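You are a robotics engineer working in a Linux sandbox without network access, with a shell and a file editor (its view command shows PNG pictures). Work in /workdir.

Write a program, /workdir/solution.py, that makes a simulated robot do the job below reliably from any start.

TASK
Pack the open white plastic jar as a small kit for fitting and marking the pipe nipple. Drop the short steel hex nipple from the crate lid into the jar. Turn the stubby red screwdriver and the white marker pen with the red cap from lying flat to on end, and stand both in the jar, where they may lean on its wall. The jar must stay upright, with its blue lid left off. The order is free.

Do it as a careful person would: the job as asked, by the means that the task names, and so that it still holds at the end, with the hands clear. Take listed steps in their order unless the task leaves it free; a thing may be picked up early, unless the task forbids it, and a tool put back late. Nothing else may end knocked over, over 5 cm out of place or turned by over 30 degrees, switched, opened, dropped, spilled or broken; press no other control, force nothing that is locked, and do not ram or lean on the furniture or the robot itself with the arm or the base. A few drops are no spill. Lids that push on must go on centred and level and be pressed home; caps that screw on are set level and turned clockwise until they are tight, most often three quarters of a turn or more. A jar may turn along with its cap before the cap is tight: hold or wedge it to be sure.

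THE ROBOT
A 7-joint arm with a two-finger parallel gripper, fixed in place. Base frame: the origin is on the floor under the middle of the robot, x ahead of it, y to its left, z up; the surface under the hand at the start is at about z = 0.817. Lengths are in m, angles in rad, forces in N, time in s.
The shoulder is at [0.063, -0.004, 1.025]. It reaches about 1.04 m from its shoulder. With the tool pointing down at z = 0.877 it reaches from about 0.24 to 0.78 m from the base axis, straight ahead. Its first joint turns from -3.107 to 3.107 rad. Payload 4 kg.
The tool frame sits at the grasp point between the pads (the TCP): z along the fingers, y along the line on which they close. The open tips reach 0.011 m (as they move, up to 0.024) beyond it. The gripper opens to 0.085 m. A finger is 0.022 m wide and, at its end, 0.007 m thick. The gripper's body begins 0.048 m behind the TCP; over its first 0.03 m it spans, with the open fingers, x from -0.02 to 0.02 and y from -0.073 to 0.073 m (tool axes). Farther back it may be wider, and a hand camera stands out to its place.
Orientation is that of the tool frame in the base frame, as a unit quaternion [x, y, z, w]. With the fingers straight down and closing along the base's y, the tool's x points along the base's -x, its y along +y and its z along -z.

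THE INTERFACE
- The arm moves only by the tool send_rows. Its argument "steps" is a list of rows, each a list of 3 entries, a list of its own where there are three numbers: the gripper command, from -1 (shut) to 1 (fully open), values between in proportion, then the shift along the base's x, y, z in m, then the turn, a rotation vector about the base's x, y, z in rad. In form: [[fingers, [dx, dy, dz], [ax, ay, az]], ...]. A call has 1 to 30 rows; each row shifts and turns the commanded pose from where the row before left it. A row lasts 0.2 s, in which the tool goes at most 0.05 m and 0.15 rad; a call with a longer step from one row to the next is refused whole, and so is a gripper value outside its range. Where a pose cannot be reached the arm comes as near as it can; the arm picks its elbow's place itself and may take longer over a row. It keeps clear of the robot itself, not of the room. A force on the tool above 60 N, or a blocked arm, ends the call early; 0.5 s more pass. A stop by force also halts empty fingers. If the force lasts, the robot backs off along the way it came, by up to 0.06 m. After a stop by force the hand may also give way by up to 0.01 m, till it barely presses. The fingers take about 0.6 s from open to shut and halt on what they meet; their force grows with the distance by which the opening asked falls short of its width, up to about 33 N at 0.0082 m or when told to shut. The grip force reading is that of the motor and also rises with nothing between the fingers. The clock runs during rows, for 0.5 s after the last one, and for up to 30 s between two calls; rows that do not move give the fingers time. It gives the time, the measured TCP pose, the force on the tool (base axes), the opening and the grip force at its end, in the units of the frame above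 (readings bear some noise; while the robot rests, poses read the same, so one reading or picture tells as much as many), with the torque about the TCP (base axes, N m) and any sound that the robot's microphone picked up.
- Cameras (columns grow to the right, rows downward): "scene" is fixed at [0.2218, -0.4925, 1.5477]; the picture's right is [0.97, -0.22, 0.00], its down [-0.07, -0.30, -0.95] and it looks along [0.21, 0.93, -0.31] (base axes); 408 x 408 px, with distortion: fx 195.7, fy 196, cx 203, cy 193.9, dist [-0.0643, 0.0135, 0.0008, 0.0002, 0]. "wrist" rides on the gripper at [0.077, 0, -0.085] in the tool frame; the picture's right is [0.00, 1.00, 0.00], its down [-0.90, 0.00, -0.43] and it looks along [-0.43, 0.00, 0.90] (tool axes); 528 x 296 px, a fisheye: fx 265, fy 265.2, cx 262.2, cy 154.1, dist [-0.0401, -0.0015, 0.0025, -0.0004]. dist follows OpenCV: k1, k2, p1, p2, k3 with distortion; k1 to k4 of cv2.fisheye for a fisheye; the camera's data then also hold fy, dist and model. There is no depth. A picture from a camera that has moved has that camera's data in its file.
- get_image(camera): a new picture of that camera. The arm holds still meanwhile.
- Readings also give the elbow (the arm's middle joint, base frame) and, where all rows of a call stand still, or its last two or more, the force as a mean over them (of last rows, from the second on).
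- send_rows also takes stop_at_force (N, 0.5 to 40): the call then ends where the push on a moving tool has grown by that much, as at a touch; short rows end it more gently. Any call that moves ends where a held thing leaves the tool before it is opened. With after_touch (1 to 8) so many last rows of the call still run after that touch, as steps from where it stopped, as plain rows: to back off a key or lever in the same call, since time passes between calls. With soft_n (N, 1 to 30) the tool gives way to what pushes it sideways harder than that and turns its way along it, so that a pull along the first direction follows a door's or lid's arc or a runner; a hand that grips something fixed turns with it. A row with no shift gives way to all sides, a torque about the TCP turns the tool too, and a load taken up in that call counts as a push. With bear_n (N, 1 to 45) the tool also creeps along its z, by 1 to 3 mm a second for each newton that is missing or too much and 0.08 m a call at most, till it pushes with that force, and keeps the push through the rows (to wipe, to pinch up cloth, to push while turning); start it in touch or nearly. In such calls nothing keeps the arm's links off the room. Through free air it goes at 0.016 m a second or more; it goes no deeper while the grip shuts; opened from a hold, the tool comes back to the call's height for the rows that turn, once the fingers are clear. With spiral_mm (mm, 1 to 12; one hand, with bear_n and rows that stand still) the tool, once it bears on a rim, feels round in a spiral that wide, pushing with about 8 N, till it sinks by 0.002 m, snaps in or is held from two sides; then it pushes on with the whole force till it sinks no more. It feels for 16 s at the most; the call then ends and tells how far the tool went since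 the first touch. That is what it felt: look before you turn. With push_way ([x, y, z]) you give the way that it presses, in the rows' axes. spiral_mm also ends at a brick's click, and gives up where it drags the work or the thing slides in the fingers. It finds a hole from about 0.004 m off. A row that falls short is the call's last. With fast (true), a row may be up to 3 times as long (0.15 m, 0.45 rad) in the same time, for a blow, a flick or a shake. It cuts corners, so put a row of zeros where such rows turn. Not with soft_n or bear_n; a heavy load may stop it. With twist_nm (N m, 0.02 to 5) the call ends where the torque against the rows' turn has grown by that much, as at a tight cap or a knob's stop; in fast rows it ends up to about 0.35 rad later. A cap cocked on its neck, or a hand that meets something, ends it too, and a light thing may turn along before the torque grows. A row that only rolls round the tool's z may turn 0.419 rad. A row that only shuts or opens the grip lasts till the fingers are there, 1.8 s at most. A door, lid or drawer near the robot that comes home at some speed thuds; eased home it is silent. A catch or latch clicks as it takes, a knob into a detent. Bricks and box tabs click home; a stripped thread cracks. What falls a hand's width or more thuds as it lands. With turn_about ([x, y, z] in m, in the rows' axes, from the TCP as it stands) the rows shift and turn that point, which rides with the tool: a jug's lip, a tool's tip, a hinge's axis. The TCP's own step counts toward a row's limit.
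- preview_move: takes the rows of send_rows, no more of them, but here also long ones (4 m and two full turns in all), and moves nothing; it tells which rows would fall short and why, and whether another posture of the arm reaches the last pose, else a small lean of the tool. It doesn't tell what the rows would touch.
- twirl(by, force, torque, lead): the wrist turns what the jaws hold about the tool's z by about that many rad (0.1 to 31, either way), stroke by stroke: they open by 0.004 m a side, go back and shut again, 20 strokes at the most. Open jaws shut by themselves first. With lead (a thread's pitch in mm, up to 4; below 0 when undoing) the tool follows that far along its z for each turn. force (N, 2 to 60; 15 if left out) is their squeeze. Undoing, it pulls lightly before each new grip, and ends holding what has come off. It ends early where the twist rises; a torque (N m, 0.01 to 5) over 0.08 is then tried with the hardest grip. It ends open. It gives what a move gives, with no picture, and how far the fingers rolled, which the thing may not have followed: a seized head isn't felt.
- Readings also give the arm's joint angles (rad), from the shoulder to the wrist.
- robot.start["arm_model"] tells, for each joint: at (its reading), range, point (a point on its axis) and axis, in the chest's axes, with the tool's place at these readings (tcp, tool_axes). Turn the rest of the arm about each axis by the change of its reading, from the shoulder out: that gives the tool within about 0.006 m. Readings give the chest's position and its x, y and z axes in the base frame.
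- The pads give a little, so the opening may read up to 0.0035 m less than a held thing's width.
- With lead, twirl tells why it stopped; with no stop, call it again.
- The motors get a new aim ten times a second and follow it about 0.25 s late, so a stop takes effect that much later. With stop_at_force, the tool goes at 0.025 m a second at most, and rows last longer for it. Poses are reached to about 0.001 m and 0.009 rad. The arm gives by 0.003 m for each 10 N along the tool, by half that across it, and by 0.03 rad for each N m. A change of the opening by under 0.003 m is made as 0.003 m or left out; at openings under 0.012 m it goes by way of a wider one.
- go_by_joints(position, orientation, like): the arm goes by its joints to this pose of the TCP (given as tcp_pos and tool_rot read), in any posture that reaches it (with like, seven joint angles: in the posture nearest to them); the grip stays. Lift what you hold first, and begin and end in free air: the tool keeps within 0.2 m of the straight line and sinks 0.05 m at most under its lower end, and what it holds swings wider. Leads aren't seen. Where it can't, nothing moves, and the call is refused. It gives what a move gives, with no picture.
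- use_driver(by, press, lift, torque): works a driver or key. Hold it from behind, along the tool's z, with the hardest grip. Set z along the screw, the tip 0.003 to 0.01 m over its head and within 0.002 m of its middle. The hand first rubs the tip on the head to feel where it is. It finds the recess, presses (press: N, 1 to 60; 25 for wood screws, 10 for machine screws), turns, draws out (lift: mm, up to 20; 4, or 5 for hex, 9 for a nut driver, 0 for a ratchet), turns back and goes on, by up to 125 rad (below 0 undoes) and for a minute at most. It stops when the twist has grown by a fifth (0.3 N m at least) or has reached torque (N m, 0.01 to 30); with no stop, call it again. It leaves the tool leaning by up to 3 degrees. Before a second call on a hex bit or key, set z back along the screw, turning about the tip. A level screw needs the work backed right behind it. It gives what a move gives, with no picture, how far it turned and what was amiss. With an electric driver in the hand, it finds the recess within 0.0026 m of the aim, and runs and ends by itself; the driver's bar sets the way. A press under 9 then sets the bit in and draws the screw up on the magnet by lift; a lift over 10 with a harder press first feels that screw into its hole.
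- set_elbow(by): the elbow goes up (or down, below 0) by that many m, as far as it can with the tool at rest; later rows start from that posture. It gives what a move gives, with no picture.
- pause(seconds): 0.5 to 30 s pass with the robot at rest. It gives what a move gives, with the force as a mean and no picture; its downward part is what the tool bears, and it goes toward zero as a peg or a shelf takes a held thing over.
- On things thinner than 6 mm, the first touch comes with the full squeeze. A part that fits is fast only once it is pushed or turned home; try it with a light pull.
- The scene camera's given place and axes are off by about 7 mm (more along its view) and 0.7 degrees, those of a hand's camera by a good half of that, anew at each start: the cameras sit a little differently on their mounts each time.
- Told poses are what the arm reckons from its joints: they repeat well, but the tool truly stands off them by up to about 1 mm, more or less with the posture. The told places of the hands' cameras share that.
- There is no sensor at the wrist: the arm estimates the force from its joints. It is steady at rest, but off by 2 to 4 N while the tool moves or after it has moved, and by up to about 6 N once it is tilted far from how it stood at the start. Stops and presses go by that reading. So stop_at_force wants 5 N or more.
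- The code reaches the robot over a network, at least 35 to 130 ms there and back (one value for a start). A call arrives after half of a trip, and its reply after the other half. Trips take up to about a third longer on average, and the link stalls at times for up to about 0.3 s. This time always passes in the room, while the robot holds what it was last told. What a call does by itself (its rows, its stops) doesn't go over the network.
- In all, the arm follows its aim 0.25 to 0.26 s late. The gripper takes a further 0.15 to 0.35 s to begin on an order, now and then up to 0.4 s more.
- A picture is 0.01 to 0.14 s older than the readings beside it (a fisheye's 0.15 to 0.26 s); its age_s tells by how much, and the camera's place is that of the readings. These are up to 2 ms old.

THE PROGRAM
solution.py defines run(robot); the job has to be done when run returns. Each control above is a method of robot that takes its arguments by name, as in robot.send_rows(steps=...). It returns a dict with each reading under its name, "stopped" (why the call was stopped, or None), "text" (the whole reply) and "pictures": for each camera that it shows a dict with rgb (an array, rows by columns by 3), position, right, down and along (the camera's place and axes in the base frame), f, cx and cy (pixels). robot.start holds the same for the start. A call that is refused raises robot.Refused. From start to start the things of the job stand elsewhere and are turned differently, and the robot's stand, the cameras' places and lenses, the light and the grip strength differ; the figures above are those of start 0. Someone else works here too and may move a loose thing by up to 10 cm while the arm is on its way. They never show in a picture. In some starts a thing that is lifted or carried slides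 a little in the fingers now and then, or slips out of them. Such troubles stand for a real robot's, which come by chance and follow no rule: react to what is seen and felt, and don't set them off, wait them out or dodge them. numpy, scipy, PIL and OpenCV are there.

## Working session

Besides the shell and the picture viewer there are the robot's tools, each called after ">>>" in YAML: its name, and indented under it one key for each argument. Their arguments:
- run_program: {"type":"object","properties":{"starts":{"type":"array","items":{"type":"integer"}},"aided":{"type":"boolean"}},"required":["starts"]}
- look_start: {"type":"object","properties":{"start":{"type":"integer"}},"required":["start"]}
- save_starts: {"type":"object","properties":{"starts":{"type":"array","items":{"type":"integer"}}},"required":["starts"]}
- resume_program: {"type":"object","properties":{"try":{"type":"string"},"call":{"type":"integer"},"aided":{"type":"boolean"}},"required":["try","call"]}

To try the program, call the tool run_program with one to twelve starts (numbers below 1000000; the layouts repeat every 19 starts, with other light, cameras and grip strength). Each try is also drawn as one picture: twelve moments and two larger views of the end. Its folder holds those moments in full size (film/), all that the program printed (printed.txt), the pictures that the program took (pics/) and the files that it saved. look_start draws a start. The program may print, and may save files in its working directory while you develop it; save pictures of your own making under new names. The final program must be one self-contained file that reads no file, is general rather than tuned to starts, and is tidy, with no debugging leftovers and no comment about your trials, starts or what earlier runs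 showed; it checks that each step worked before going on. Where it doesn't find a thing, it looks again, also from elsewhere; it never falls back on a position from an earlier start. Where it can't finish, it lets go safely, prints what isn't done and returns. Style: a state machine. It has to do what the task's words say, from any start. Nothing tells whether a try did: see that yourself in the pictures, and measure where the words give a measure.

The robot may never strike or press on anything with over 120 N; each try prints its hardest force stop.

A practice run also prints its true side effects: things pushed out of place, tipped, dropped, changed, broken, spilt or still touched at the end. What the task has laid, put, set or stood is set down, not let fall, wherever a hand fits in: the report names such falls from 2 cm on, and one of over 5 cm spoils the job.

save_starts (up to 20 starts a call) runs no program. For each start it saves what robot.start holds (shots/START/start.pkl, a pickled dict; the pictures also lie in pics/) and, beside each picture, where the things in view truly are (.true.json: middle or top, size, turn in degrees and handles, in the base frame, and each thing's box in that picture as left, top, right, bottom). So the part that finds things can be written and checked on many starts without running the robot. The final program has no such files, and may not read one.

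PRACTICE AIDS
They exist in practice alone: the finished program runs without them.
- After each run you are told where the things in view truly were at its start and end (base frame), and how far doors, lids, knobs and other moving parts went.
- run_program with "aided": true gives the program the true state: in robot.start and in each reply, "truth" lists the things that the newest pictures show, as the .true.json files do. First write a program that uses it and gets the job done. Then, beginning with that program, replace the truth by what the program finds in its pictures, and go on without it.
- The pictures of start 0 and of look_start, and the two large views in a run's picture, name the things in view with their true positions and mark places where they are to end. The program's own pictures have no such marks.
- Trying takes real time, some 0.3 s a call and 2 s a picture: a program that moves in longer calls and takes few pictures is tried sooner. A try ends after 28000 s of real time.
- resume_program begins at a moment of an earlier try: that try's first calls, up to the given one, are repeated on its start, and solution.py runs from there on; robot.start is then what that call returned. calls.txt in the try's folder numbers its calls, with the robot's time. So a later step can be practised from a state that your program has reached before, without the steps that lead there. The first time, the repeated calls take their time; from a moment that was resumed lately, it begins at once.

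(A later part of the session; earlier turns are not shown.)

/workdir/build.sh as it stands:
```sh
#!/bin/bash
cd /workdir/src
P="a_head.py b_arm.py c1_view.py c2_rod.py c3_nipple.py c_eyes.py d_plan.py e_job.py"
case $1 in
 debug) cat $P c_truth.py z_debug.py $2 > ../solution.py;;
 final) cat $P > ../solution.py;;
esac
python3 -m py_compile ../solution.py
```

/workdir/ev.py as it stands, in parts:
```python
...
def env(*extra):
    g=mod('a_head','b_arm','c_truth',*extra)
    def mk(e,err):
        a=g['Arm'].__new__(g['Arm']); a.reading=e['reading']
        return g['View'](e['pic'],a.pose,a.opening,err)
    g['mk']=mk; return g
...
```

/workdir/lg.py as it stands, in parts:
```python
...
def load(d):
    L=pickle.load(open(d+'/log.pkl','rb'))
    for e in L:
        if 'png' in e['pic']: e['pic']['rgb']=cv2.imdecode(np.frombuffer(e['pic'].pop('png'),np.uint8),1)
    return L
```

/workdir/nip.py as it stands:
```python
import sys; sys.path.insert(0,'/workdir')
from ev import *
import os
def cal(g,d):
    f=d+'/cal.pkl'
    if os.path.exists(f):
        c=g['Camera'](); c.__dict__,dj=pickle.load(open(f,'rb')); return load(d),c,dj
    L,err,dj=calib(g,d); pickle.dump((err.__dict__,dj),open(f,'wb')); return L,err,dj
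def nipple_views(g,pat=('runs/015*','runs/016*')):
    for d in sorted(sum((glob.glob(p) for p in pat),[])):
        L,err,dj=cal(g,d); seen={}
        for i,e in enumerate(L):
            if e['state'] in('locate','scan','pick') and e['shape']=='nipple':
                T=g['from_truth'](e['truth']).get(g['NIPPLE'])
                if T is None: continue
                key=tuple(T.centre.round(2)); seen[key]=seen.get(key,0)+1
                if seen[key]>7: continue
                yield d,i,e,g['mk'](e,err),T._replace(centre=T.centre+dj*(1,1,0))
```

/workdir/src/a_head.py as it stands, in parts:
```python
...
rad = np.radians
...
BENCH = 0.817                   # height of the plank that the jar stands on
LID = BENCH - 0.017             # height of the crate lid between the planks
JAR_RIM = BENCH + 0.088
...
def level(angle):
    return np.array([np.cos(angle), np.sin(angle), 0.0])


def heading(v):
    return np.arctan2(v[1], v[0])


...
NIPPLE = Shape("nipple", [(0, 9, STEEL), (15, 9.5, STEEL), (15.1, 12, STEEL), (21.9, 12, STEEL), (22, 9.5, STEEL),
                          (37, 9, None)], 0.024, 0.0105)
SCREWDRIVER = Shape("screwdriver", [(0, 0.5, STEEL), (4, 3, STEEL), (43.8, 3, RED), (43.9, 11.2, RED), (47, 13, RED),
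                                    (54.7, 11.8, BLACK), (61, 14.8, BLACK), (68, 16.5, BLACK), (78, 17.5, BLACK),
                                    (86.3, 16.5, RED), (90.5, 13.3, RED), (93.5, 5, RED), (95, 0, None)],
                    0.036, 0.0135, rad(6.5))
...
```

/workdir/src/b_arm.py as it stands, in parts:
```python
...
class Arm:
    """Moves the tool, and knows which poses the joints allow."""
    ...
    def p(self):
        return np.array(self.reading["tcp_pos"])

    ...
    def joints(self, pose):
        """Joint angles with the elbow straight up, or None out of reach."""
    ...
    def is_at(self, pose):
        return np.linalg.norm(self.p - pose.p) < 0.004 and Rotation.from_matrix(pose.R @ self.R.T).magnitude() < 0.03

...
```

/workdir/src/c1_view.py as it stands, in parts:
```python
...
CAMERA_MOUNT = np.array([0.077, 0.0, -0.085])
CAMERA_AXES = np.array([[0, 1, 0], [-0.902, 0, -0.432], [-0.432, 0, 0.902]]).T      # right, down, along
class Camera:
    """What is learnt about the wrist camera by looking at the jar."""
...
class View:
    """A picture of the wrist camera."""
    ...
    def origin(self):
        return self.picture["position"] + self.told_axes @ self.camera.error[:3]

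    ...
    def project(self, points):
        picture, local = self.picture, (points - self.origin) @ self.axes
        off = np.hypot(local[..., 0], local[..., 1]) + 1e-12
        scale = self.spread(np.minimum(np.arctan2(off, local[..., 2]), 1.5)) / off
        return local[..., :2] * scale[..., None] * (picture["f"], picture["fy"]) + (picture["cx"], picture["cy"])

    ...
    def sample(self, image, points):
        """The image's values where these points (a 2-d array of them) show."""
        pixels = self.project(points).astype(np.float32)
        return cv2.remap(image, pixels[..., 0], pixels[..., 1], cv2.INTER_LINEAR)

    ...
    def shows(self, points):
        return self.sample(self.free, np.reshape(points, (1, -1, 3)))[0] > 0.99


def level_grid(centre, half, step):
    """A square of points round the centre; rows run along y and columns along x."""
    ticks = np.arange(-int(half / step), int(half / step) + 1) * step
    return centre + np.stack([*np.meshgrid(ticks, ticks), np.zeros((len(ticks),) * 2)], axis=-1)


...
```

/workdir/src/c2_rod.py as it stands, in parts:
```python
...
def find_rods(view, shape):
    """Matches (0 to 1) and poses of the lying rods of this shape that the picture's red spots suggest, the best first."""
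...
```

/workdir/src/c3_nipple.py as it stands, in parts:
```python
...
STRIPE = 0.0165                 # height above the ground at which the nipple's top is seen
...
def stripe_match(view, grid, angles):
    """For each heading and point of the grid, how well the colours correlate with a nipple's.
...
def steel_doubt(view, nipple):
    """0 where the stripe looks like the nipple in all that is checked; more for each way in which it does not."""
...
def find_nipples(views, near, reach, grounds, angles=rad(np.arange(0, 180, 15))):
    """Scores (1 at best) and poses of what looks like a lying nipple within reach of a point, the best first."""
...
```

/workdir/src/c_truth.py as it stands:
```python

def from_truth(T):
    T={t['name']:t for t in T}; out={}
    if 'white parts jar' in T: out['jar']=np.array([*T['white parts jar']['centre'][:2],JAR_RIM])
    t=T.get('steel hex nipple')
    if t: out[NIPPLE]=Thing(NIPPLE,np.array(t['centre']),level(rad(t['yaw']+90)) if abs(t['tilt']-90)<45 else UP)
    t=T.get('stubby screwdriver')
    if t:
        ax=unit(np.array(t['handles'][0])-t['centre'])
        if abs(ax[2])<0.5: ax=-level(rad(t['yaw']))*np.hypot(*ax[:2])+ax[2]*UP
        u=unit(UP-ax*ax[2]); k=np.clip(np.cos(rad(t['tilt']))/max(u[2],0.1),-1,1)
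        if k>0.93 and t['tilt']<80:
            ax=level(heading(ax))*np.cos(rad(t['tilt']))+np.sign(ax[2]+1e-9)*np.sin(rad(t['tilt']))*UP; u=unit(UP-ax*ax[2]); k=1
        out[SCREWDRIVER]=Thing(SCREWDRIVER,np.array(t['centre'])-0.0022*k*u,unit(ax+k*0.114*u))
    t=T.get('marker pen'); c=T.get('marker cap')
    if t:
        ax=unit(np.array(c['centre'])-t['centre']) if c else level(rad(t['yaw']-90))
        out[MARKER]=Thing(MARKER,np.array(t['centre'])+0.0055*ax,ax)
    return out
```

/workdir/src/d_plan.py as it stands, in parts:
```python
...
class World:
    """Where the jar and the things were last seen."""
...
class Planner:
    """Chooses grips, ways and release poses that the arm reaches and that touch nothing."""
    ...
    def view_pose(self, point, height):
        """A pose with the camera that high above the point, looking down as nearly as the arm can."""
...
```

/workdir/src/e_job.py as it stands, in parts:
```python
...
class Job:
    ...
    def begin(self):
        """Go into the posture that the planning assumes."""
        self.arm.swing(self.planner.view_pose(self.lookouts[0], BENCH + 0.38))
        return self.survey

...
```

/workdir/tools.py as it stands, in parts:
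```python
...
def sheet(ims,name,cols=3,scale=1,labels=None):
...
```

```bash
cd /workdir && cat > tmp/v2.py <<'E'
from nip import *
import sys
g=env('c1_view','c2_rod','c3_nipple','c_eyes','d_plan'); globals().update({k:v for k,v in g.items() if k[0]!='_'})
d='runs/019_start26'
L,cam,dj=cal(g,d)
ims=[]
for i in (30,32,33,47,62,64):
    v=mk(L[i],cam); T=from_truth(L[i]['truth'])[SCREWDRIVER]
    f=find_rods(v,SCREWDRIVER)
    print(i,[(round(s,2),np.round(t.centre,3).tolist(),round(np.degrees(heading(t.axis)))) for s,t in f], v.project(T.centre).round(), v.shows(T.centre))
    im=v.rgb.astype(np.uint8).copy(); im[v.free<.5]//=2
    ims.append(im)
sheet(ims,'tmp/s.png',cols=2,scale=1.5)
E
python3 tmp/v2.py
```

```text
30 [(np.float32(0.06), [0.362, 0.414, 0.83], -81)] [387. 311.] [False]
32 [(np.float32(0.38), [0.28, -0.111, 0.83], 177)] [315. 285.] [ True]
33 [] [206. 285.] [False]
47 [(np.float32(0.39), [0.279, -0.111, 0.83], 176)] [314. 285.] [ True]
62 [(np.float32(0.45), [0.28, -0.11, 0.83], 176)] [314. 283.] [ True]
64 [(np.float32(0.8), [0.279, -0.111, 0.83], 176), (np.float32(0.51), [0.237, -0.109, 0.83], -2)] [265.  40.] [ True]
```

View /workdir/tmp/s.png

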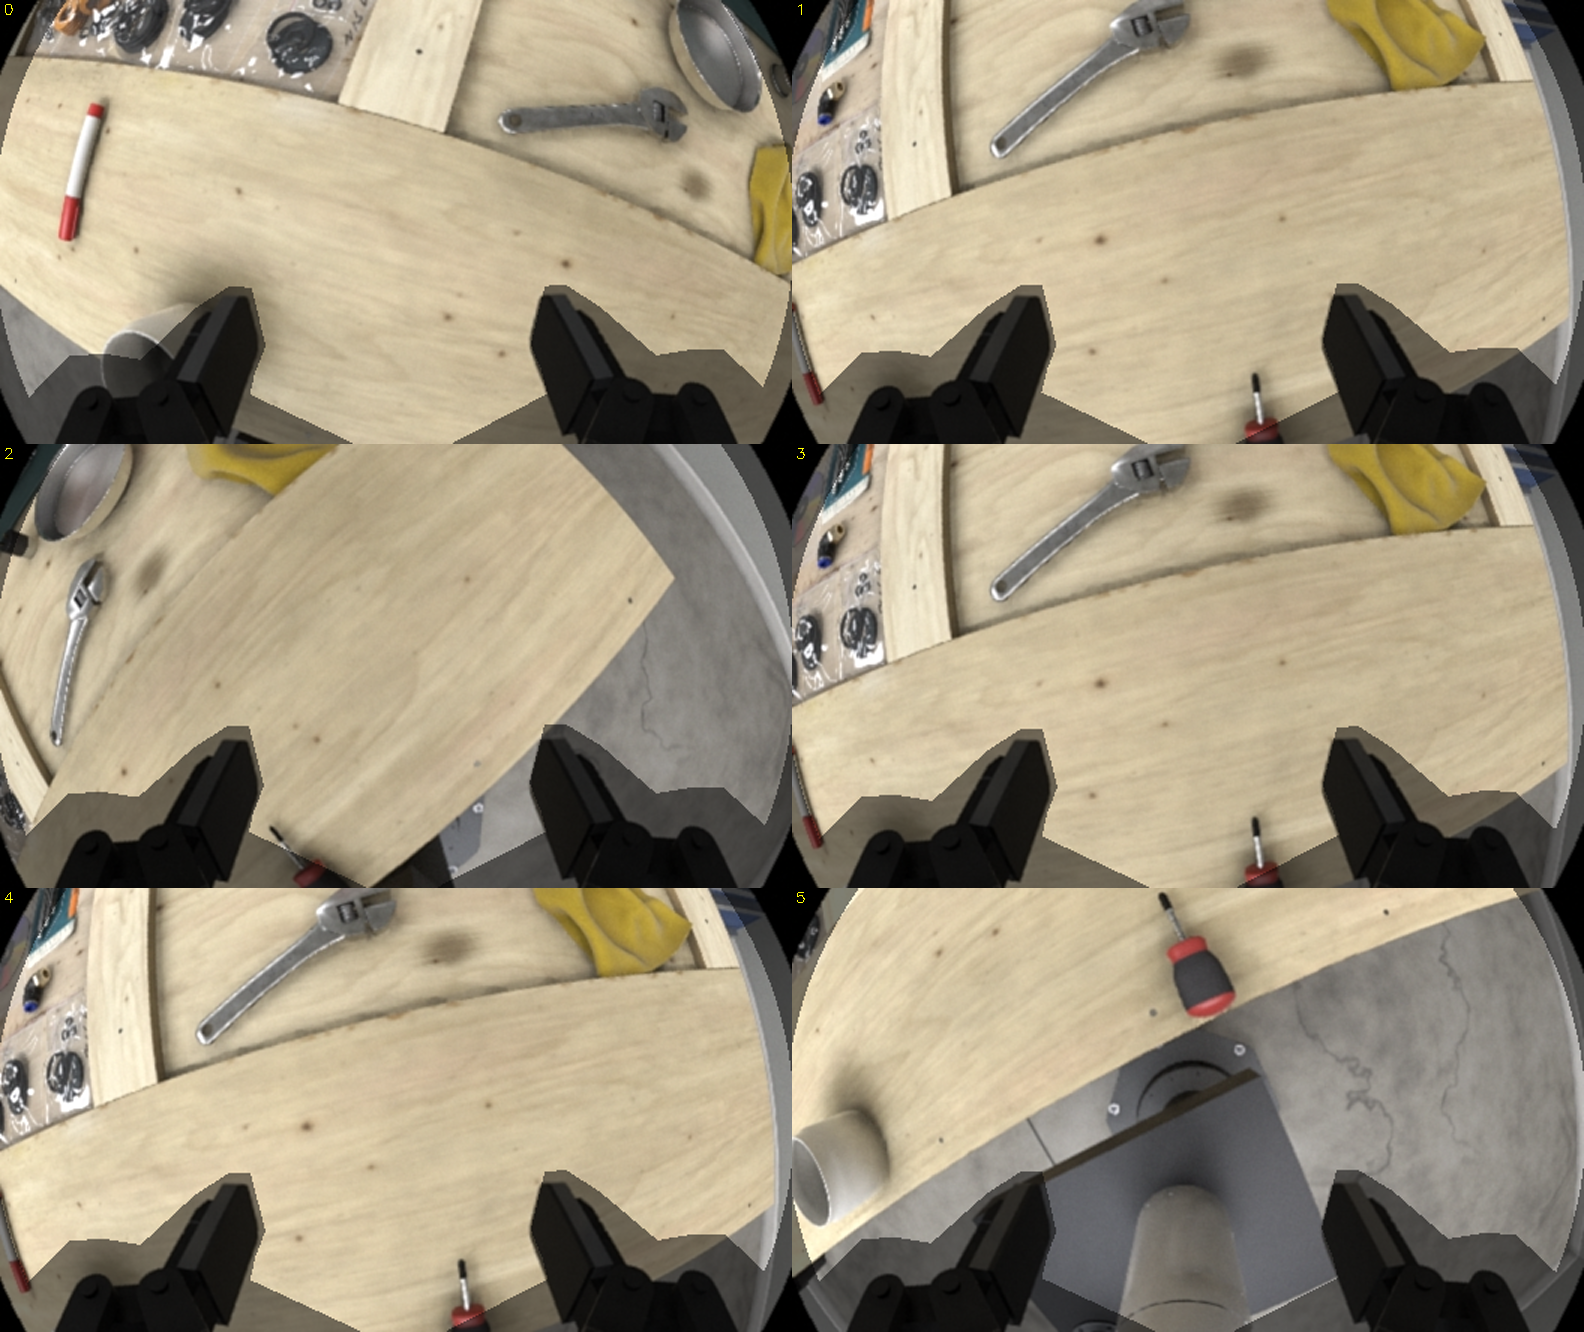

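```bash
cd /workdir && ls shots | tr '\n' ' '; cat > tmp/v3.py <<'E'
import json,glob,numpy as np,pickle
for d in sorted(glob.glob('shots/*'),key=lambda s:int(s.split('/')[1])):
    T={}
    for f in glob.glob(d+'/**/*.true.json',recursive=True):
        j=json.load(open(f))
        for t in (j if isinstance(j,list) else j.get('things',[])): T[t['name']]=t
    s=pickle.load(open(d+'/start.pkl','rb'))
    def pol(p): q=np.array(p[:2])-(0.063,-0.004); return '%.2f/%4.0f'%(np.hypot(*q),np.degrees(np.arctan2(q[1],q[0])))
    print(d.ljust(9),'tcp',pol(s['tcp_pos']),*[n[:12]+' '+(pol(T[n]['centre']) if n in T else '   -     ') for n in ('white parts jar','steel hex nipple','stubby screwdriver','marker pen')])
E
python3 tmp/v3.py
```

```text
0 1 10 11 12 13 14 15 16 17 18 2 3 4 5 6 7 8 9 shots/0   tcp 0.33/  39 white parts  0.40/  57 steel hex ni 0.66/  21 stubby screw 0.44/  34 marker pen 0.55/  51
shots/1   tcp 0.32/  27 white parts  0.45/  50 steel hex ni 0.73/  23 stubby screw 0.40/  11 marker pen 0.62/  50
shots/2   tcp 0.41/  66 white parts  0.38/  47 steel hex ni 0.73/  23 stubby screw 0.50/  26 marker pen 0.62/  50
shots/3   tcp 0.33/  43 white parts  0.42/  40 steel hex ni 0.68/  25 stubby screw 0.42/  20 marker pen 0.59/  54
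shots/4   tcp 0.35/  64 white parts  0.38/  37 steel hex ni 0.65/  17 stubby screw 0.35/ -31 marker pen 0.51/  47
shots/5   tcp 0.32/  27 white parts  0.32/  48 steel hex ni 0.66/  21 stubby screw 0.46/  17 marker pen 0.55/  51
shots/6   tcp 0.35/ -75 white parts  0.36/ -52 steel hex ni 0.64/ -79 stubby screw 0.24/ -84 marker pen 0.47/ -49
shots/7   tcp 0.33/  44 white parts  0.34/  47 steel hex ni 0.66/  21 stubby screw 0.24/ -27 marker pen 0.55/  51
shots/8   tcp 0.41/  35 white parts  0.35/  53 steel hex ni 0.66/  21 stubby screw 0.26/  17 marker pen 0.55/  51
shots/9   tcp 0.31/   4 white parts  0.43/  48 steel hex ni 0.71/  19 stubby screw 0.53/  31 marker pen 0.58/  47
shots/10  tcp 0.33/  42 white parts  0.42/  52 steel hex ni 0.71/  19 stubby screw 0.50/  35 marker pen 0.58/  47
shots/11  tcp 0.44/  33 white parts  0.30/  46 steel hex ni 0.64/  27 stubby screw 0.42/  36 marker pen 0.56/  58
shots/12  tcp 0.35/  66 white parts  0.35/  43 steel hex ni 0.62/  22 stubby screw 0.35/   5 marker pen 0.52/  55
shots/13  tcp 0.34/  58 white parts  0.34/  47 steel hex ni 0.60/  18 stubby screw 0.40/  31 marker pen 0.48/  51
shots/14  tcp 0.40/  21 white parts  0.41/  59 steel hex ni 0.68/  25 stubby screw 0.52/  39 marker pen 0.59/  54
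shots/15  tcp 0.41/  32 white parts  0.39/  52 steel hex ni 0.66/  21 stubby screw 0.40/  -1 marker pen 0.55/  51
shots/16  tcp 0.36/  72 white parts  0.35/  28 steel hex ni 0.71/  19 stubby screw 0.40/  -4 marker pen 0.58/  47
shots/17  tcp 0.41/  39 white parts  0.27/  39 steel hex ni 0.65/  17 stubby screw 0.34/ -21 marker pen 0.51/  47
shots/18  tcp 0.40/ -14 white parts  0.34/  52 steel hex ni 0.66/  21 stubby screw 0.30/  -4 marker pen 0.55/  51
```

```bash
cd /workdir && for d in runs/01[5-8]*; do if grep -q -i "slipped\|leaves\|left the" $d/printed.txt; then echo == $d; grep -B3 -A1 -i "slipped" $d/printed.txt | cut -c1-260; fi; done
```

```text
== runs/015_start2
    call 65 send_rows | stopped in row 3: the held thing left the tool; the commanded pose is  |  [0.5342, 0.1894, 0.8723] 0.0 [1.2, 0.8, 0.6] 
[65 98s cpu0.1] pick w 0.0000 load scr c=[0.014, -0.0, 0.0358] hd=180 pitch=-58 at scr c=[0.509, 0.218, 0.8308] hd=-49 pitch=7
[65 98s cpu0.0] carry w 0.0000 load scr c=[0.014, -0.0, 0.0358] hd=180 pitch=-58
The screwdriver slipped out of the fingers.
[65 98s cpu0.0] lost 
== runs/015_start7
    call 64 send_rows | stopped in row 3: the held thing left the tool; the commanded pose is  |  [0.2632, -0.1116, 0.8733] 0.0 [-0.3, 0.0, 0.0] 
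[64 98s cpu0.1] pick w 0.0000 load scr c=[-0.0195, 0.0, 0.0088] hd=-0 pitch=8 at scr c=[0.279, -0.113, 0.8308] hd=177 pitch=7
[64 98s cpu0.0] turn 
The screwdriver slipped out of the fingers.
[64 98s cpu0.0] lost 
--
[92 145s cpu0.0] plan [0.028, 0.0, -52.0, 0.056] lay None
[101 160s cpu0.1] pick w 0.0000 load scr c=[0.0141, -0.0, 0.0366] hd=-180 pitch=-58 at scr c=[0.307, -0.144, 0.8308] hd=-125 pitch=7
[101 160s cpu0.0] carry w 0.0000 load scr c=[0.0141, -0.0, 0.0366] hd=-180 pitch=-58
The screwdriver slipped out of the fingers.
[101 160s cpu0.0] lost 
--
[126 206s cpu0.1] pick w 0.0355 load scr c=[0.0144, 0.0, 0.0366] hd=180 pitch=-58 at scr c=[0.303, -0.145, 0.8308] hd=-123 pitch=7
    call 127 send_rows | stopped in row 8: the held thing left the tool; the commanded pose is  |  [0.3497, -0.113, 0.9629] 0.0166 [-0.1, 0.4, 1.0] 
[127 208s cpu0.3] carry w 0.0166 load scr c=[0.0144, 0.0, 0.0366] hd=180 pitch=-58
The screwdriver slipped out of the fingers.
[127 208s cpu0.0] lost 
--
[143 232s cpu0.1] pick w 0.0359 load scr c=[0.0163, 0.0, 0.0354] hd=180 pitch=-54 at scr c=[0.2798, -0.2384, 0.829] hd=68 pitch=7
    call 144 send_rows | stopped in row 4: the held thing left the tool; the commanded pose is  |  [0.2954, -0.2036, 0.9499] 0.0 [1.5, 1.2, -0.9] 
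[144 234s cpu0.2] carry w 0.0000 load scr c=[0.0163, 0.0, 0.0354] hd=180 pitch=-54
The screwdriver slipped out of the fingers.
[144 234s cpu0.0] lost 
== runs/018_start17
    call 110 send_rows | stopped in row 3: the held thing left the tool; the commanded pose is  |  [0.3498, 0.3692, 0.8686] 0.0 [0.6, 1.0, -2.1] 
[110 181s cpu0.3] pick w 0.0000 load mar c=[0.0306, -0.0, 0.0486] hd=180 pitch=-40 at mar c=[0.4049, 0.3704, 0.826] hd=-179 pitch=0 {mar err [-0.6, 0.5, 0.1] 1}
[110 181s cpu0.0] carry w 0.0000 load mar c=[0.0306, -0.0, 0.0486] hd=180 pitch=-40
The marker slipped out of the fingers.
[110 181s cpu0.0] lost 
== runs/018_start22
[134 206s cpu0.2] pick w 0.0199 load mar c=[0.03, -0.0, 0.05] hd=-180 pitch=-40 at mar c=[0.4064, 0.4691, 0.826] hd=-179 pitch=0 {mar err [0.9, -0.8, 0.1] 1}
    call 135 send_rows | stopped in row 4: the held thing left the tool; the commanded pose is  |  [0.3556, 0.4615, 0.971] 0.0 [-1.6, 0.2, 1.1] 
[135 207s cpu0.2] carry w 0.0000 load mar c=[0.03, -0.0, 0.05] hd=-180 pitch=-40
The marker slipped out of the fingers.
[135 207s cpu0.0] lost 
== runs/018_start24
[77 125s cpu0.3] pick w 0.0355 load scr c=[0.0203, 0.0, 0.0124] hd=180 pitch=-6 at scr c=[0.5017, 0.1275, 0.8305] hd=-162 pitch=6 {scr err [0.7, -0.5, -0.3] 1}
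    call 78 send_rows | stopped in row 14: the held thing left the tool; the commanded pose is |  [0.4591, 0.1062, 0.8731] 0.0 [0.2, 1.6, -0.3] 
[78 129s cpu0.0] turn 
The screwdriver slipped out of the fingers.
[78 129s cpu0.0] lost 
```

```bash
cd /workdir && cat > tmp/v4.py <<'E'
from nip import *
import sys
g=env('c1_view','c2_rod','c3_nipple','c_eyes','d_plan'); globals().update({k:v for k,v in g.items() if k[0]!='_'})
d='runs/019_start28'
L,cam,dj=cal(g,d)
ims=[]
for i,e in enumerate(L[:30]):
    if e['state']!='locate': continue
    v=mk(e,cam); T=from_truth(e['truth']).get(NIPPLE)
    if T is None: continue
    T=T._replace(centre=T.centre+dj*(1,1,0))
    if np.linalg.norm((v.origin-T.centre)[:2])>.12: continue
    f=find_nipples([v],T.centre,.02,(LID,))
    grid=level_grid(T.centre*(1,1,0)+(0,0,LID+STRIPE),.034,.001); m=stripe_match(v,grid,[heading(T.axis)])[0]
    print(i,np.round(T.centre,3),round(np.degrees(heading(T.axis))),[(round(s,2),np.round(t.centre-T.centre,3).tolist()) for s,t in f[:2]],m[30:39,30:39].max().round(2),round(steel_doubt(v,T),2))
    ims.append(cv2.resize(v.sample(v.rgb,level_grid(T.centre,.09,.0005)).astype(np.uint8),None,fx=1,fy=1))
sheet(ims[:12],'tmp/s.png',cols=4)
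E
python3 tmp/v4.py
```

```text
8 [0.733 0.232 0.81 ] 178 [(np.float64(0.83), [0.0, 0.0, 0.0])] 0.84 0.0
9 [0.733 0.232 0.81 ] 178 [(np.float64(0.81), [0.002, 0.0, 0.0])] 0.82 0.0
10 [0.733 0.232 0.81 ] 178 [(np.float64(0.8), [0.002, 0.0, 0.0])] 0.8 0.0
11 [0.733 0.232 0.81 ] 178 [(np.float64(0.8), [0.003, 0.0, 0.0])] 0.8 0.0
17 [0.687 0.246 0.811] -164 [(np.float32(0.3), [0.011, 0.006, -0.001]), (np.float32(0.16), [0.001, -0.018, -0.001])] 0.44 0.58
18 [0.687 0.246 0.811] -164 [(np.float32(0.27), [0.012, 0.006, -0.001]), (np.float32(0.12), [0.0, -0.019, -0.001])] 0.45 0.9
19 [0.687 0.246 0.811] -164 [(np.float32(0.58), [0.003, 0.002, -0.001]), (np.float32(0.01), [0.005, 0.019, -0.001])] 0.67 0.33
20 [0.687 0.246 0.811] -164 [(np.float32(0.43), [0.011, 0.004, -0.001]), (np.float32(0.18), [0.014, 0.014, -0.001])] 0.44 1.02
25 [0.687 0.246 0.811] -164 [(np.float32(0.33), [0.011, 0.006, -0.001]), (np.float32(0.17), [0.0, -0.018, -0.001])] 0.45 0.73
29 [0.687 0.246 0.811] -164 [(np.float32(0.51), [0.009, 0.004, -0.001]), (np.float32(0.18), [0.0, -0.019, -0.001])] 0.5 0.68
```

View /workdir/tmp/s.png

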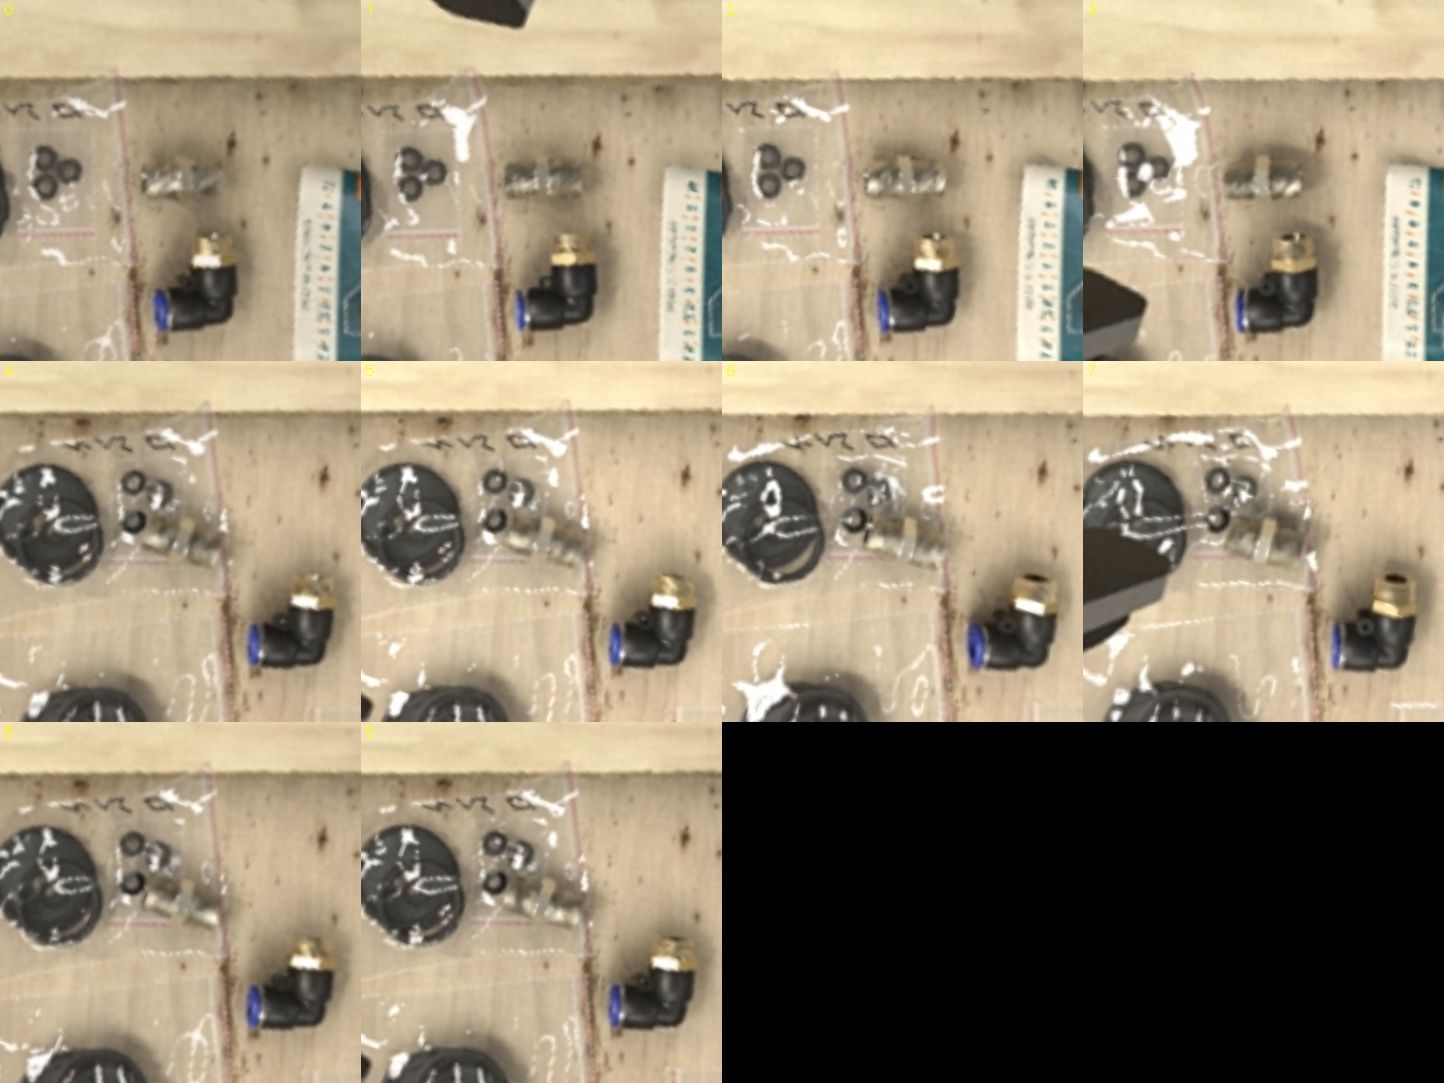

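```bash
cd /workdir && cat off.py | head -30; cat > tmp/v5.py <<'E'
from nip import *
import sys,pickle
g=env('c1_view','c2_rod','c3_nipple','c_eyes','d_plan'); globals().update({k:v for k,v in g.items() if k[0]!='_'})
s=pickle.load(open('shots/7/start.pkl','rb'))
class R: start=s
arm=Arm(R); w=World(); w.jar=np.array([.29,.24,JAR_RIM]); pl=Planner(arm,w)
pic0=s['pictures']['wrist']
def view(pose):
    p=dict(pic0); A=pose.R@CAMERA_AXES; p.update(position=pose.p+pose.R@CAMERA_MOUNT,right=A[:,0],down=A[:,1],along=A[:,2])
    return View(p,pose,.085,Camera())
grid=level_grid(np.array([.063,0,BENCH]),.85,.005)
for h in (.3,.36):
  for r in (.2,.25,.28,.3,.33,.36,.4,.5,.55,.66):
    pose=pl.view_pose(arm.shoulder+r*level(0),BENCH+h)
    if pose is None: print(h,r,None); continue
    v=view(pose); ok=(v.sample(v.free,grid)>.99)&(np.linalg.norm(grid-v.origin,axis=2)<.5)
    ok=cv2.erode(ok.astype(np.uint8),cv2.getStructuringElement(cv2.MORPH_ELLIPSE,(17,17)))
    P=grid[ok>0]; rr=np.hypot(P[:,0]-.063,P[:,1]); bb=np.degrees(np.arctan2(P[:,1],P[:,0]-.063))
    print(h,r,'tilt %.0f cam r %.2f'%(np.degrees(pose.tilt),v.origin[0]-.063),' '.join('%.2f:%s'%(q,'%2.0f'%bb[abs(rr-q)<.004].max() if (abs(rr-q)<.004).any() else ' -') for q in np.arange(.16,.8,.04)))
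E
python3 tmp/v5.py
```

```text
import pickle, numpy as np
def mod(*parts):
    g={}
    exec(compile(''.join(open('src/'+p+'.py').read() for p in parts),'sol','exec'),g); return g
class Fake:
    class Refused(Exception): pass
    def __init__(s,k): s.start=pickle.load(open('shots/%d/start.pkl'%k,'rb'))
0.3 0.2 tilt -12 cam r 0.20 0.16:45 0.20:60 0.24:76 0.28:83 0.32:85 0.36:75 0.40:63 0.44:54 0.48: - 0.52: - 0.56: - 0.60: - 0.64: - 0.68: - 0.72: - 0.76: -
0.3 0.25 tilt -25 cam r 0.25 0.16:22 0.20:19 0.24:20 0.28:45 0.32:58 0.36:64 0.40:62 0.44:54 0.48:47 0.52:38 0.56: - 0.60: - 0.64: - 0.68: - 0.72: - 0.76: -
0.3 0.28 tilt -25 cam r 0.28 0.16:16 0.20:18 0.24:17 0.28:20 0.32:51 0.36:57 0.40:62 0.44:54 0.48:48 0.52:41 0.56:33 0.60: - 0.64: - 0.68: - 0.72: - 0.76: -
0.3 0.3 tilt -25 cam r 0.30 0.16: 5 0.20:19 0.24:16 0.28:16 0.32:44 0.36:52 0.40:59 0.44:54 0.48:48 0.52:43 0.56:35 0.60: - 0.64: - 0.68: - 0.72: - 0.76: -
0.3 0.33 tilt -25 cam r 0.33 0.16: - 0.20:10 0.24:15 0.28:14 0.32:15 0.36:46 0.40:53 0.44:53 0.48:48 0.52:43 0.56:38 0.60:31 0.64: - 0.68: - 0.72: - 0.76: -
0.3 0.36 tilt -25 cam r 0.36 0.16: - 0.20: - 0.24:11 0.28:13 0.32:13 0.36:15 0.40:46 0.44:52 0.48:48 0.52:43 0.56:39 0.60:33 0.64: - 0.68: - 0.72: - 0.76: -
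0.3 0.4 tilt -25 cam r 0.40 0.16: - 0.20: - 0.24: - 0.28: 9 0.32:11 0.36:11 0.40:36 0.44:45 0.48:47 0.52:43 0.56:40 0.60:36 0.64:31 0.68: - 0.72: - 0.76: -
0.3 0.5 tilt -25 cam r 0.50 0.16: - 0.20: - 0.24: - 0.28: - 0.32: - 0.36: 2 0.40: 9 0.44: 8 0.48:10 0.52:38 0.56:39 0.60:36 0.64:34 0.68:31 0.72:27 0.76:23
0.3 0.55 tilt -25 cam r 0.55 0.16: - 0.20: - 0.24: - 0.28: - 0.32: - 0.36: - 0.40: - 0.44: 8 0.48: 8 0.52: 8 0.56:35 0.60:36 0.64:34 0.68:31 0.72:29 0.76:26
0.3 0.66 tilt -25 cam r 0.66 0.16: - 0.20: - 0.24: - 0.28: - 0.32: - 0.36: - 0.40: - 0.44: - 0.48: - 0.52: 2 0.56: 6 0.60: 6 0.64:25 0.68:31 0.72:30 0.76:28
0.36 0.2 tilt -25 cam r 0.20 0.16:35 0.20:33 0.24:42 0.28:65 0.32:69 0.36:59 0.40:49 0.44:37 0.48: - 0.52: - 0.56: - 0.60: - 0.64: - 0.68: - 0.72: - 0.76: -
0.36 0.25 tilt -25 cam r 0.25 0.16:31 0.20:27 0.24:26 0.28:36 0.32:62 0.36:57 0.40:50 0.44:42 0.48:34 0.52: - 0.56: - 0.60: - 0.64: - 0.68: - 0.72: - 0.76: -
0.36 0.28 tilt -25 cam r 0.28 0.16:31 0.20:24 0.24:22 0.28:25 0.32:51 0.36:56 0.40:50 0.44:43 0.48:37 0.52:28 0.56: - 0.60: - 0.64: - 0.68: - 0.72: - 0.76: -
0.36 0.3 tilt -25 cam r 0.30 0.16:23 0.20:24 0.24:21 0.28:21 0.32:30 0.36:55 0.40:50 0.44:44 0.48:38 0.52:32 0.56:23 0.60: - 0.64: - 0.68: - 0.72: - 0.76: -
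0.36 0.33 tilt -25 cam r 0.33 0.16:11 0.20:23 0.24:20 0.28:19 0.32:20 0.36:51 0.40:49 0.44:44 0.48:39 0.52:33 0.56:27 0.60: - 0.64: - 0.68: - 0.72: - 0.76: -
0.36 0.36 tilt -25 cam r 0.36 0.16: - 0.20:12 0.24:21 0.28:17 0.32:17 0.36:20 0.40:48 0.44:44 0.48:39 0.52:36 0.56:30 0.60:23 0.64: - 0.68: - 0.72: - 0.76: -
0.36 0.4 tilt -25 cam r 0.40 0.16: - 0.20: - 0.24:10 0.28:18 0.32:15 0.36:15 0.40:20 0.44:42 0.48:39 0.52:36 0.56:32 0.60:27 0.64:21 0.68: - 0.72: - 0.76: -
0.36 0.5 tilt -25 cam r 0.50 0.16: - 0.20: - 0.24: - 0.28: - 0.32: 3 0.36:13 0.40:12 0.44:12 0.48:13 0.52:35 0.56:33 0.60:31 0.64:28 0.68:24 0.72:20 0.76: -
0.36 0.55 tilt -25 cam r 0.55 0.16: - 0.20: - 0.24: - 0.28: - 0.32: - 0.36: - 0.40: 9 0.44:11 0.48:10 0.52:11 0.56:32 0.60:31 0.64:29 0.68:26 0.72:23 0.76:20
0.36 0.66 tilt -25 cam r 0.66 0.16: - 0.20: - 0.24: - 0.28: - 0.32: - 0.36: - 0.40: - 0.44: - 0.48: 2 0.52: 9 0.56: 8 0.60: 9 0.64:27 0.68:26 0.72:25 0.76:23
```

```bash
cd /workdir && sed -n 96,125p runs/019_start26/calls.txt | cut -c1-250; grep -n "call 10[0-9]\|call 11[0-9]" runs/019_start26/printed.txt | cut -c1-200; python3 - <<'E'
import pickle
s=pickle.load(open('/workdir/shots/7/start.pkl','rb'))
print(s['arm_model'])
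E
```

```text
96 152.0 s go_by_joints
97 157.2 s send_rows
98 157.4 s get_image
99 158.7 s send_rows
100 161.6 s go_by_joints
101 167.6 s send_rows
102 168.5 s send_rows
103 169.7 s send_rows
104 170.7 s send_rows
105 171.8 s send_rows
106 172.8 s send_rows
107 173.9 s send_rows
108 177.0 s go_by_joints
109 183.6 s send_rows
110 185.1 s send_rows
111 185.2 s get_image
112 186.3 s send_rows
113 190.2 s go_by_joints
114 196.8 s send_rows
115 199.1 s send_rows
116 200.5 s send_rows
117 201.6 s send_rows
118 202.6 s send_rows
119 203.7 s send_rows
120 204.6 s send_rows
121 205.8 s send_rows
122 211.6 s send_rows
123 211.7 s get_image
124 215.3 s send_rows
125 215.4 s get_image
23:    call 100 by joints
24:    call 101 send_rows |  | SHORT [-0.0273, 0.3552, 1.0087] 0.0853 [1.6, -0.1, -1.3] [0.738, -0.127, -0.939, 2.15, -0.248, 0.649, 0.276]
25:    call 103 send_rows |  | SHORT [-0.0271, 0.3551, 1.0117] 0.0853 [0.4, 0.0, -2.6] [0.796, -0.127, -0.887, 2.145, -0.236, 0.658, 0.264]
26:    call 105 send_rows |  | SHORT [-0.0271, 0.3551, 1.0117] 0.0853 [0.4, 0.1, -2.6] [0.796, -0.127, -0.887, 2.145, -0.236, 0.658, 0.264]
27:    call 108 by joints
28:    call 113 by joints
29:    call 115 send_rows |  | SHORT [-0.0352, 0.3532, 1.0083] 0.0853 [-0.5, -0.9, -1.8] [0.885, -0.117, -0.833, 2.161, -0.22, 0.632, 0.239]
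30:    call 117 send_rows |  | SHORT [-0.0344, 0.3531, 1.0115] 0.0853 [-0.8, -1.1, -3.0] [1.056, -0.103, -0.691, 2.149, -0.155, 0.648, 0.171]
31:    call 119 send_rows |  | SHORT [-0.0358, 0.3527, 1.0115] 0.0853 [-0.2, -1.1, -3.0] [1.059, -0.106, -0.686, 2.152, -0.169, 0.642, 0.19]
{'at': [0.74997, 0.0459, 0.01065, 1.3631, -0.0007, 1.73224, 2.4007], 'range': [[-3.05433, 3.05433], [-2.19911, 2.19911], [-3.05433, 3.05433], [0.03491, 2.53073], [-3.05433, 3.05433], [-2.04204, 2.04204], [-3.05433, 3.05433]], 'point': [[0.06, 0.0, -0.1284], [0.0637, -0.0039, 0.0], [0.0751, -0.002, 0.2102], [0.0778, 0.0093, 0.4203], [0.2255, 0.1526, 0.4539], [0.3027, 0.2231, 0.471], [0.3026, 0.2234, 0.3035]], 'axis': [[0.0, 0.0, 1.0], [-0.6816, 0.7317, 0.0], [-0.0335, -0.0312, -0.999], [-0.6737, 0.739, -0.0005], [-0.7292, -0.665, -0.1612], [-0.6738, 0.7389, 0.0002], [-0.0003, -0.0005, 1.0]], 'slides': [False, False, False, False, False, False, False], 'tcp': [0.3026, 0.2234, 0.1615], 'tool_axes': [[-1.0, 0.0016, -0.0003], [0.0016, 1.0, 0.0005], [0.0003, 0.0005, -1.0]]}
```

```bash
cd /workdir && cat > src/x_reach.py <<'E'

def _resume(job):
    job.begin(); arm=job.arm; pl=job.planner; robot=arm.robot.r
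    job.world.jar=np.array([.29,.24,JAR_RIM])
    for r in (0.2,0.25,0.4):
      for b in (60,90,107,130,20,-30,-90,-107,-130):
        pose=pl.view_pose(arm.shoulder+r*level(rad(b)),BENCH+.3)
        try:
            arm.reading=robot.go_by_joints(position=pose.p.tolist(),like=arm.joints(pose).tolist(),orientation=Rotation.from_matrix(pose.R).as_quat().tolist())
            print(r,b,'ok',arm.is_at(pose),np.round(pose.p,3),arm.reading['joint angles'],arm.reading['stopped'])
        except robot.Refused as e: print(r,b,'REFUSED',np.round(pose.p,3),np.round(arm.joints(pose),2),str(e)[:300])
    return None
E
./build.sh debug x_reach.py
```

```text
(no output)
```

>>> run_program:
  starts: [7]
  aided: true

```text
start 7: the program ran to its end; ended at 84 s after 28 calls; force stops 0; side effects: none; picture: runs/020_start7/film.png
truly, at the start (base frame, m): steel hex nipple middle [0.682, 0.231, 0.81], turned 88.0 degrees; white parts jar middle [0.291, 0.243, 0.861], turned -67.0 degrees; stubby screwdriver middle [0.279, -0.113, 0.833], turned -3.0 degrees; marker pen middle [0.411, 0.42, 0.826], turned -90.0 degrees; marker cap middle [0.359, 0.419, 0.825], turned -90.0 degrees
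truly, at the end (base frame, m): steel hex nipple middle [0.682, 0.231, 0.81], turned 88.0 degrees; white parts jar middle [0.291, 0.243, 0.861], turned -67.0 degrees; stubby screwdriver middle [0.279, -0.113, 0.833], turned -3.0 degrees; marker pen middle [0.411, 0.42, 0.826], turned -90.0 degrees
292, -0.093, -0.012, 2.183, -0.01, 0.611, 0.017] None
Not packed: nipple, screwdriver, marker.



                                                                                                                                                                                                                                                                                                                                                                                                                                                                                                                                                                                                                                                                                                                                                                                                                                                                                                                                                                                                                                                                                                                                                                                                                                                                                                                                                                                                                                                                                                                                                                                                                                                                                                                                                                                                                                                                                                                                                                                                                                                                                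                                                                                                                                                                                                                                                                                                                                                                                                                .
```

```bash
cd /workdir && cut -c1-420 runs/020_start7/printed.txt | head -40
```

```text
    call 1 by joints
0.2 60 ok True [0.131 0.123 1.018] [1.044, -0.585, 0.007, 2.332, 0.0, 1.183, 0.005] None
0.2 90 ok True [0.06  0.142 1.018] [1.527, -0.585, -0.007, 2.33, -0.014, 1.185, 0.045] None
0.2 107 REFUSED [0.018 0.136 1.018] [ 1.87 -0.58  0.    2.33 -0.    1.18  0.  ] it found no way there; nothing moved
0.2 130 REFUSED [-0.032  0.109  1.018] [ 2.27 -0.58  0.    2.33  0.    1.18 -0.  ] it found no way there; nothing moved
0.2 20 ok True [0.194 0.049 1.018] [0.34, -0.583, 0.003, 2.33, -0.002, 1.185, 0.01] None
0.2 -30 REFUSED [ 0.183 -0.071  1.018] [-0.52 -0.58  0.    2.33  0.    1.18 -0.  ] it found no way there; nothing moved
0.2 -90 REFUSED [ 0.06  -0.142  1.018] [-1.57 -0.58  0.    2.33  0.    1.18 -0.  ] it found no way there; nothing moved
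0.2 -107 ok True [ 0.018 -0.136  1.018] [-1.792, -0.585, 0.035, 2.332, 0.028, 1.183, -0.049] None
0.2 -130 ok True [-0.032 -0.109  1.018] [-2.196, -0.586, 0.031, 2.334, 0.028, 1.182, -0.052] None
0.25 60 ok True [0.168 0.187 1.007] [1.019, -0.532, 0.0, 2.424, -0.023, 0.812, 0.042] None
0.25 90 ok True [0.06  0.216 1.007] [1.529, -0.531, -0.021, 2.423, -0.021, 0.813, 0.031] None
0.25 107 REFUSED [-0.003  0.207  1.007] [ 1.87 -0.53  0.    2.42 -0.    0.81  0.  ] it found no way there; nothing moved
0.25 130 REFUSED [-0.079  0.166  1.007] [ 2.27 -0.53  0.    2.42  0.    0.81 -0.  ] it found no way there; nothing moved
0.25 20 ok True [0.263 0.074 1.007] [0.339, -0.531, -0.002, 2.424, -0.003, 0.81, 0.012] None
0.25 -30 REFUSED [ 0.247 -0.108  1.007] [-0.52 -0.53  0.    2.42  0.    0.81  0.  ] it found no way there; nothing moved
0.25 -90 ok True [ 0.06  -0.216  1.007] [-1.522, -0.531, 0.021, 2.426, 0.037, 0.812, -0.047] None
0.25 -107 ok True [-0.003 -0.207  1.007] [-1.829, -0.529, 0.016, 2.424, 0.028, 0.81, -0.04] None
0.25 -130 ok True [-0.079 -0.166  1.007] [-2.21, -0.532, 0.038, 2.426, 0.035, 0.81, -0.045] None
0.4 60 ok True [0.243 0.317 1.007] [0.941, -0.087, -0.093, 2.175, -0.021, 0.618, 0.026] None
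0.4 90 ok True [0.06  0.366 1.007] [1.55, -0.089, -0.014, 2.178, -0.009, 0.616, 0.01] None
0.4 107 REFUSED [-0.047  0.35   1.007] [ 1.87 -0.09  0.    2.18 -0.    0.62  0.  ] it found no way there; nothing moved
0.4 130 REFUSED [-0.175  0.28   1.007] [ 2.27 -0.09  0.    2.18  0.    0.62 -0.  ] it found no way there; nothing moved
0.4 20 ok True [0.404 0.125 1.007] [0.394, -0.091, 0.058, 2.18, -0.012, 0.616, 0.026] None
0.4 -30 ok True [ 0.377 -0.183  1.007] [-0.456, -0.093, 0.07, 2.182, 0.009, 0.614, -0.003] None
0.4 -90 ok True [ 0.06  -0.366  1.007] [-1.491, -0.091, 0.084, 2.18, 0.003, 0.618, 0.003] None
0.4 -107 ok True [-0.047 -0.35   1.007] [-1.785, -0.091, 0.082, 2.178, 0.007, 0.618, 0.0] None
0.4 -130 ok True [-0.175 -0.28   1.007] [-2.292, -0.093, -0.012, 2.183, -0.01, 0.611, 0.017] None
Not packed: nipple, screwdriver, marker.



                                                                                                                                                                                                                                                                                                                                                                                                                                    
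```

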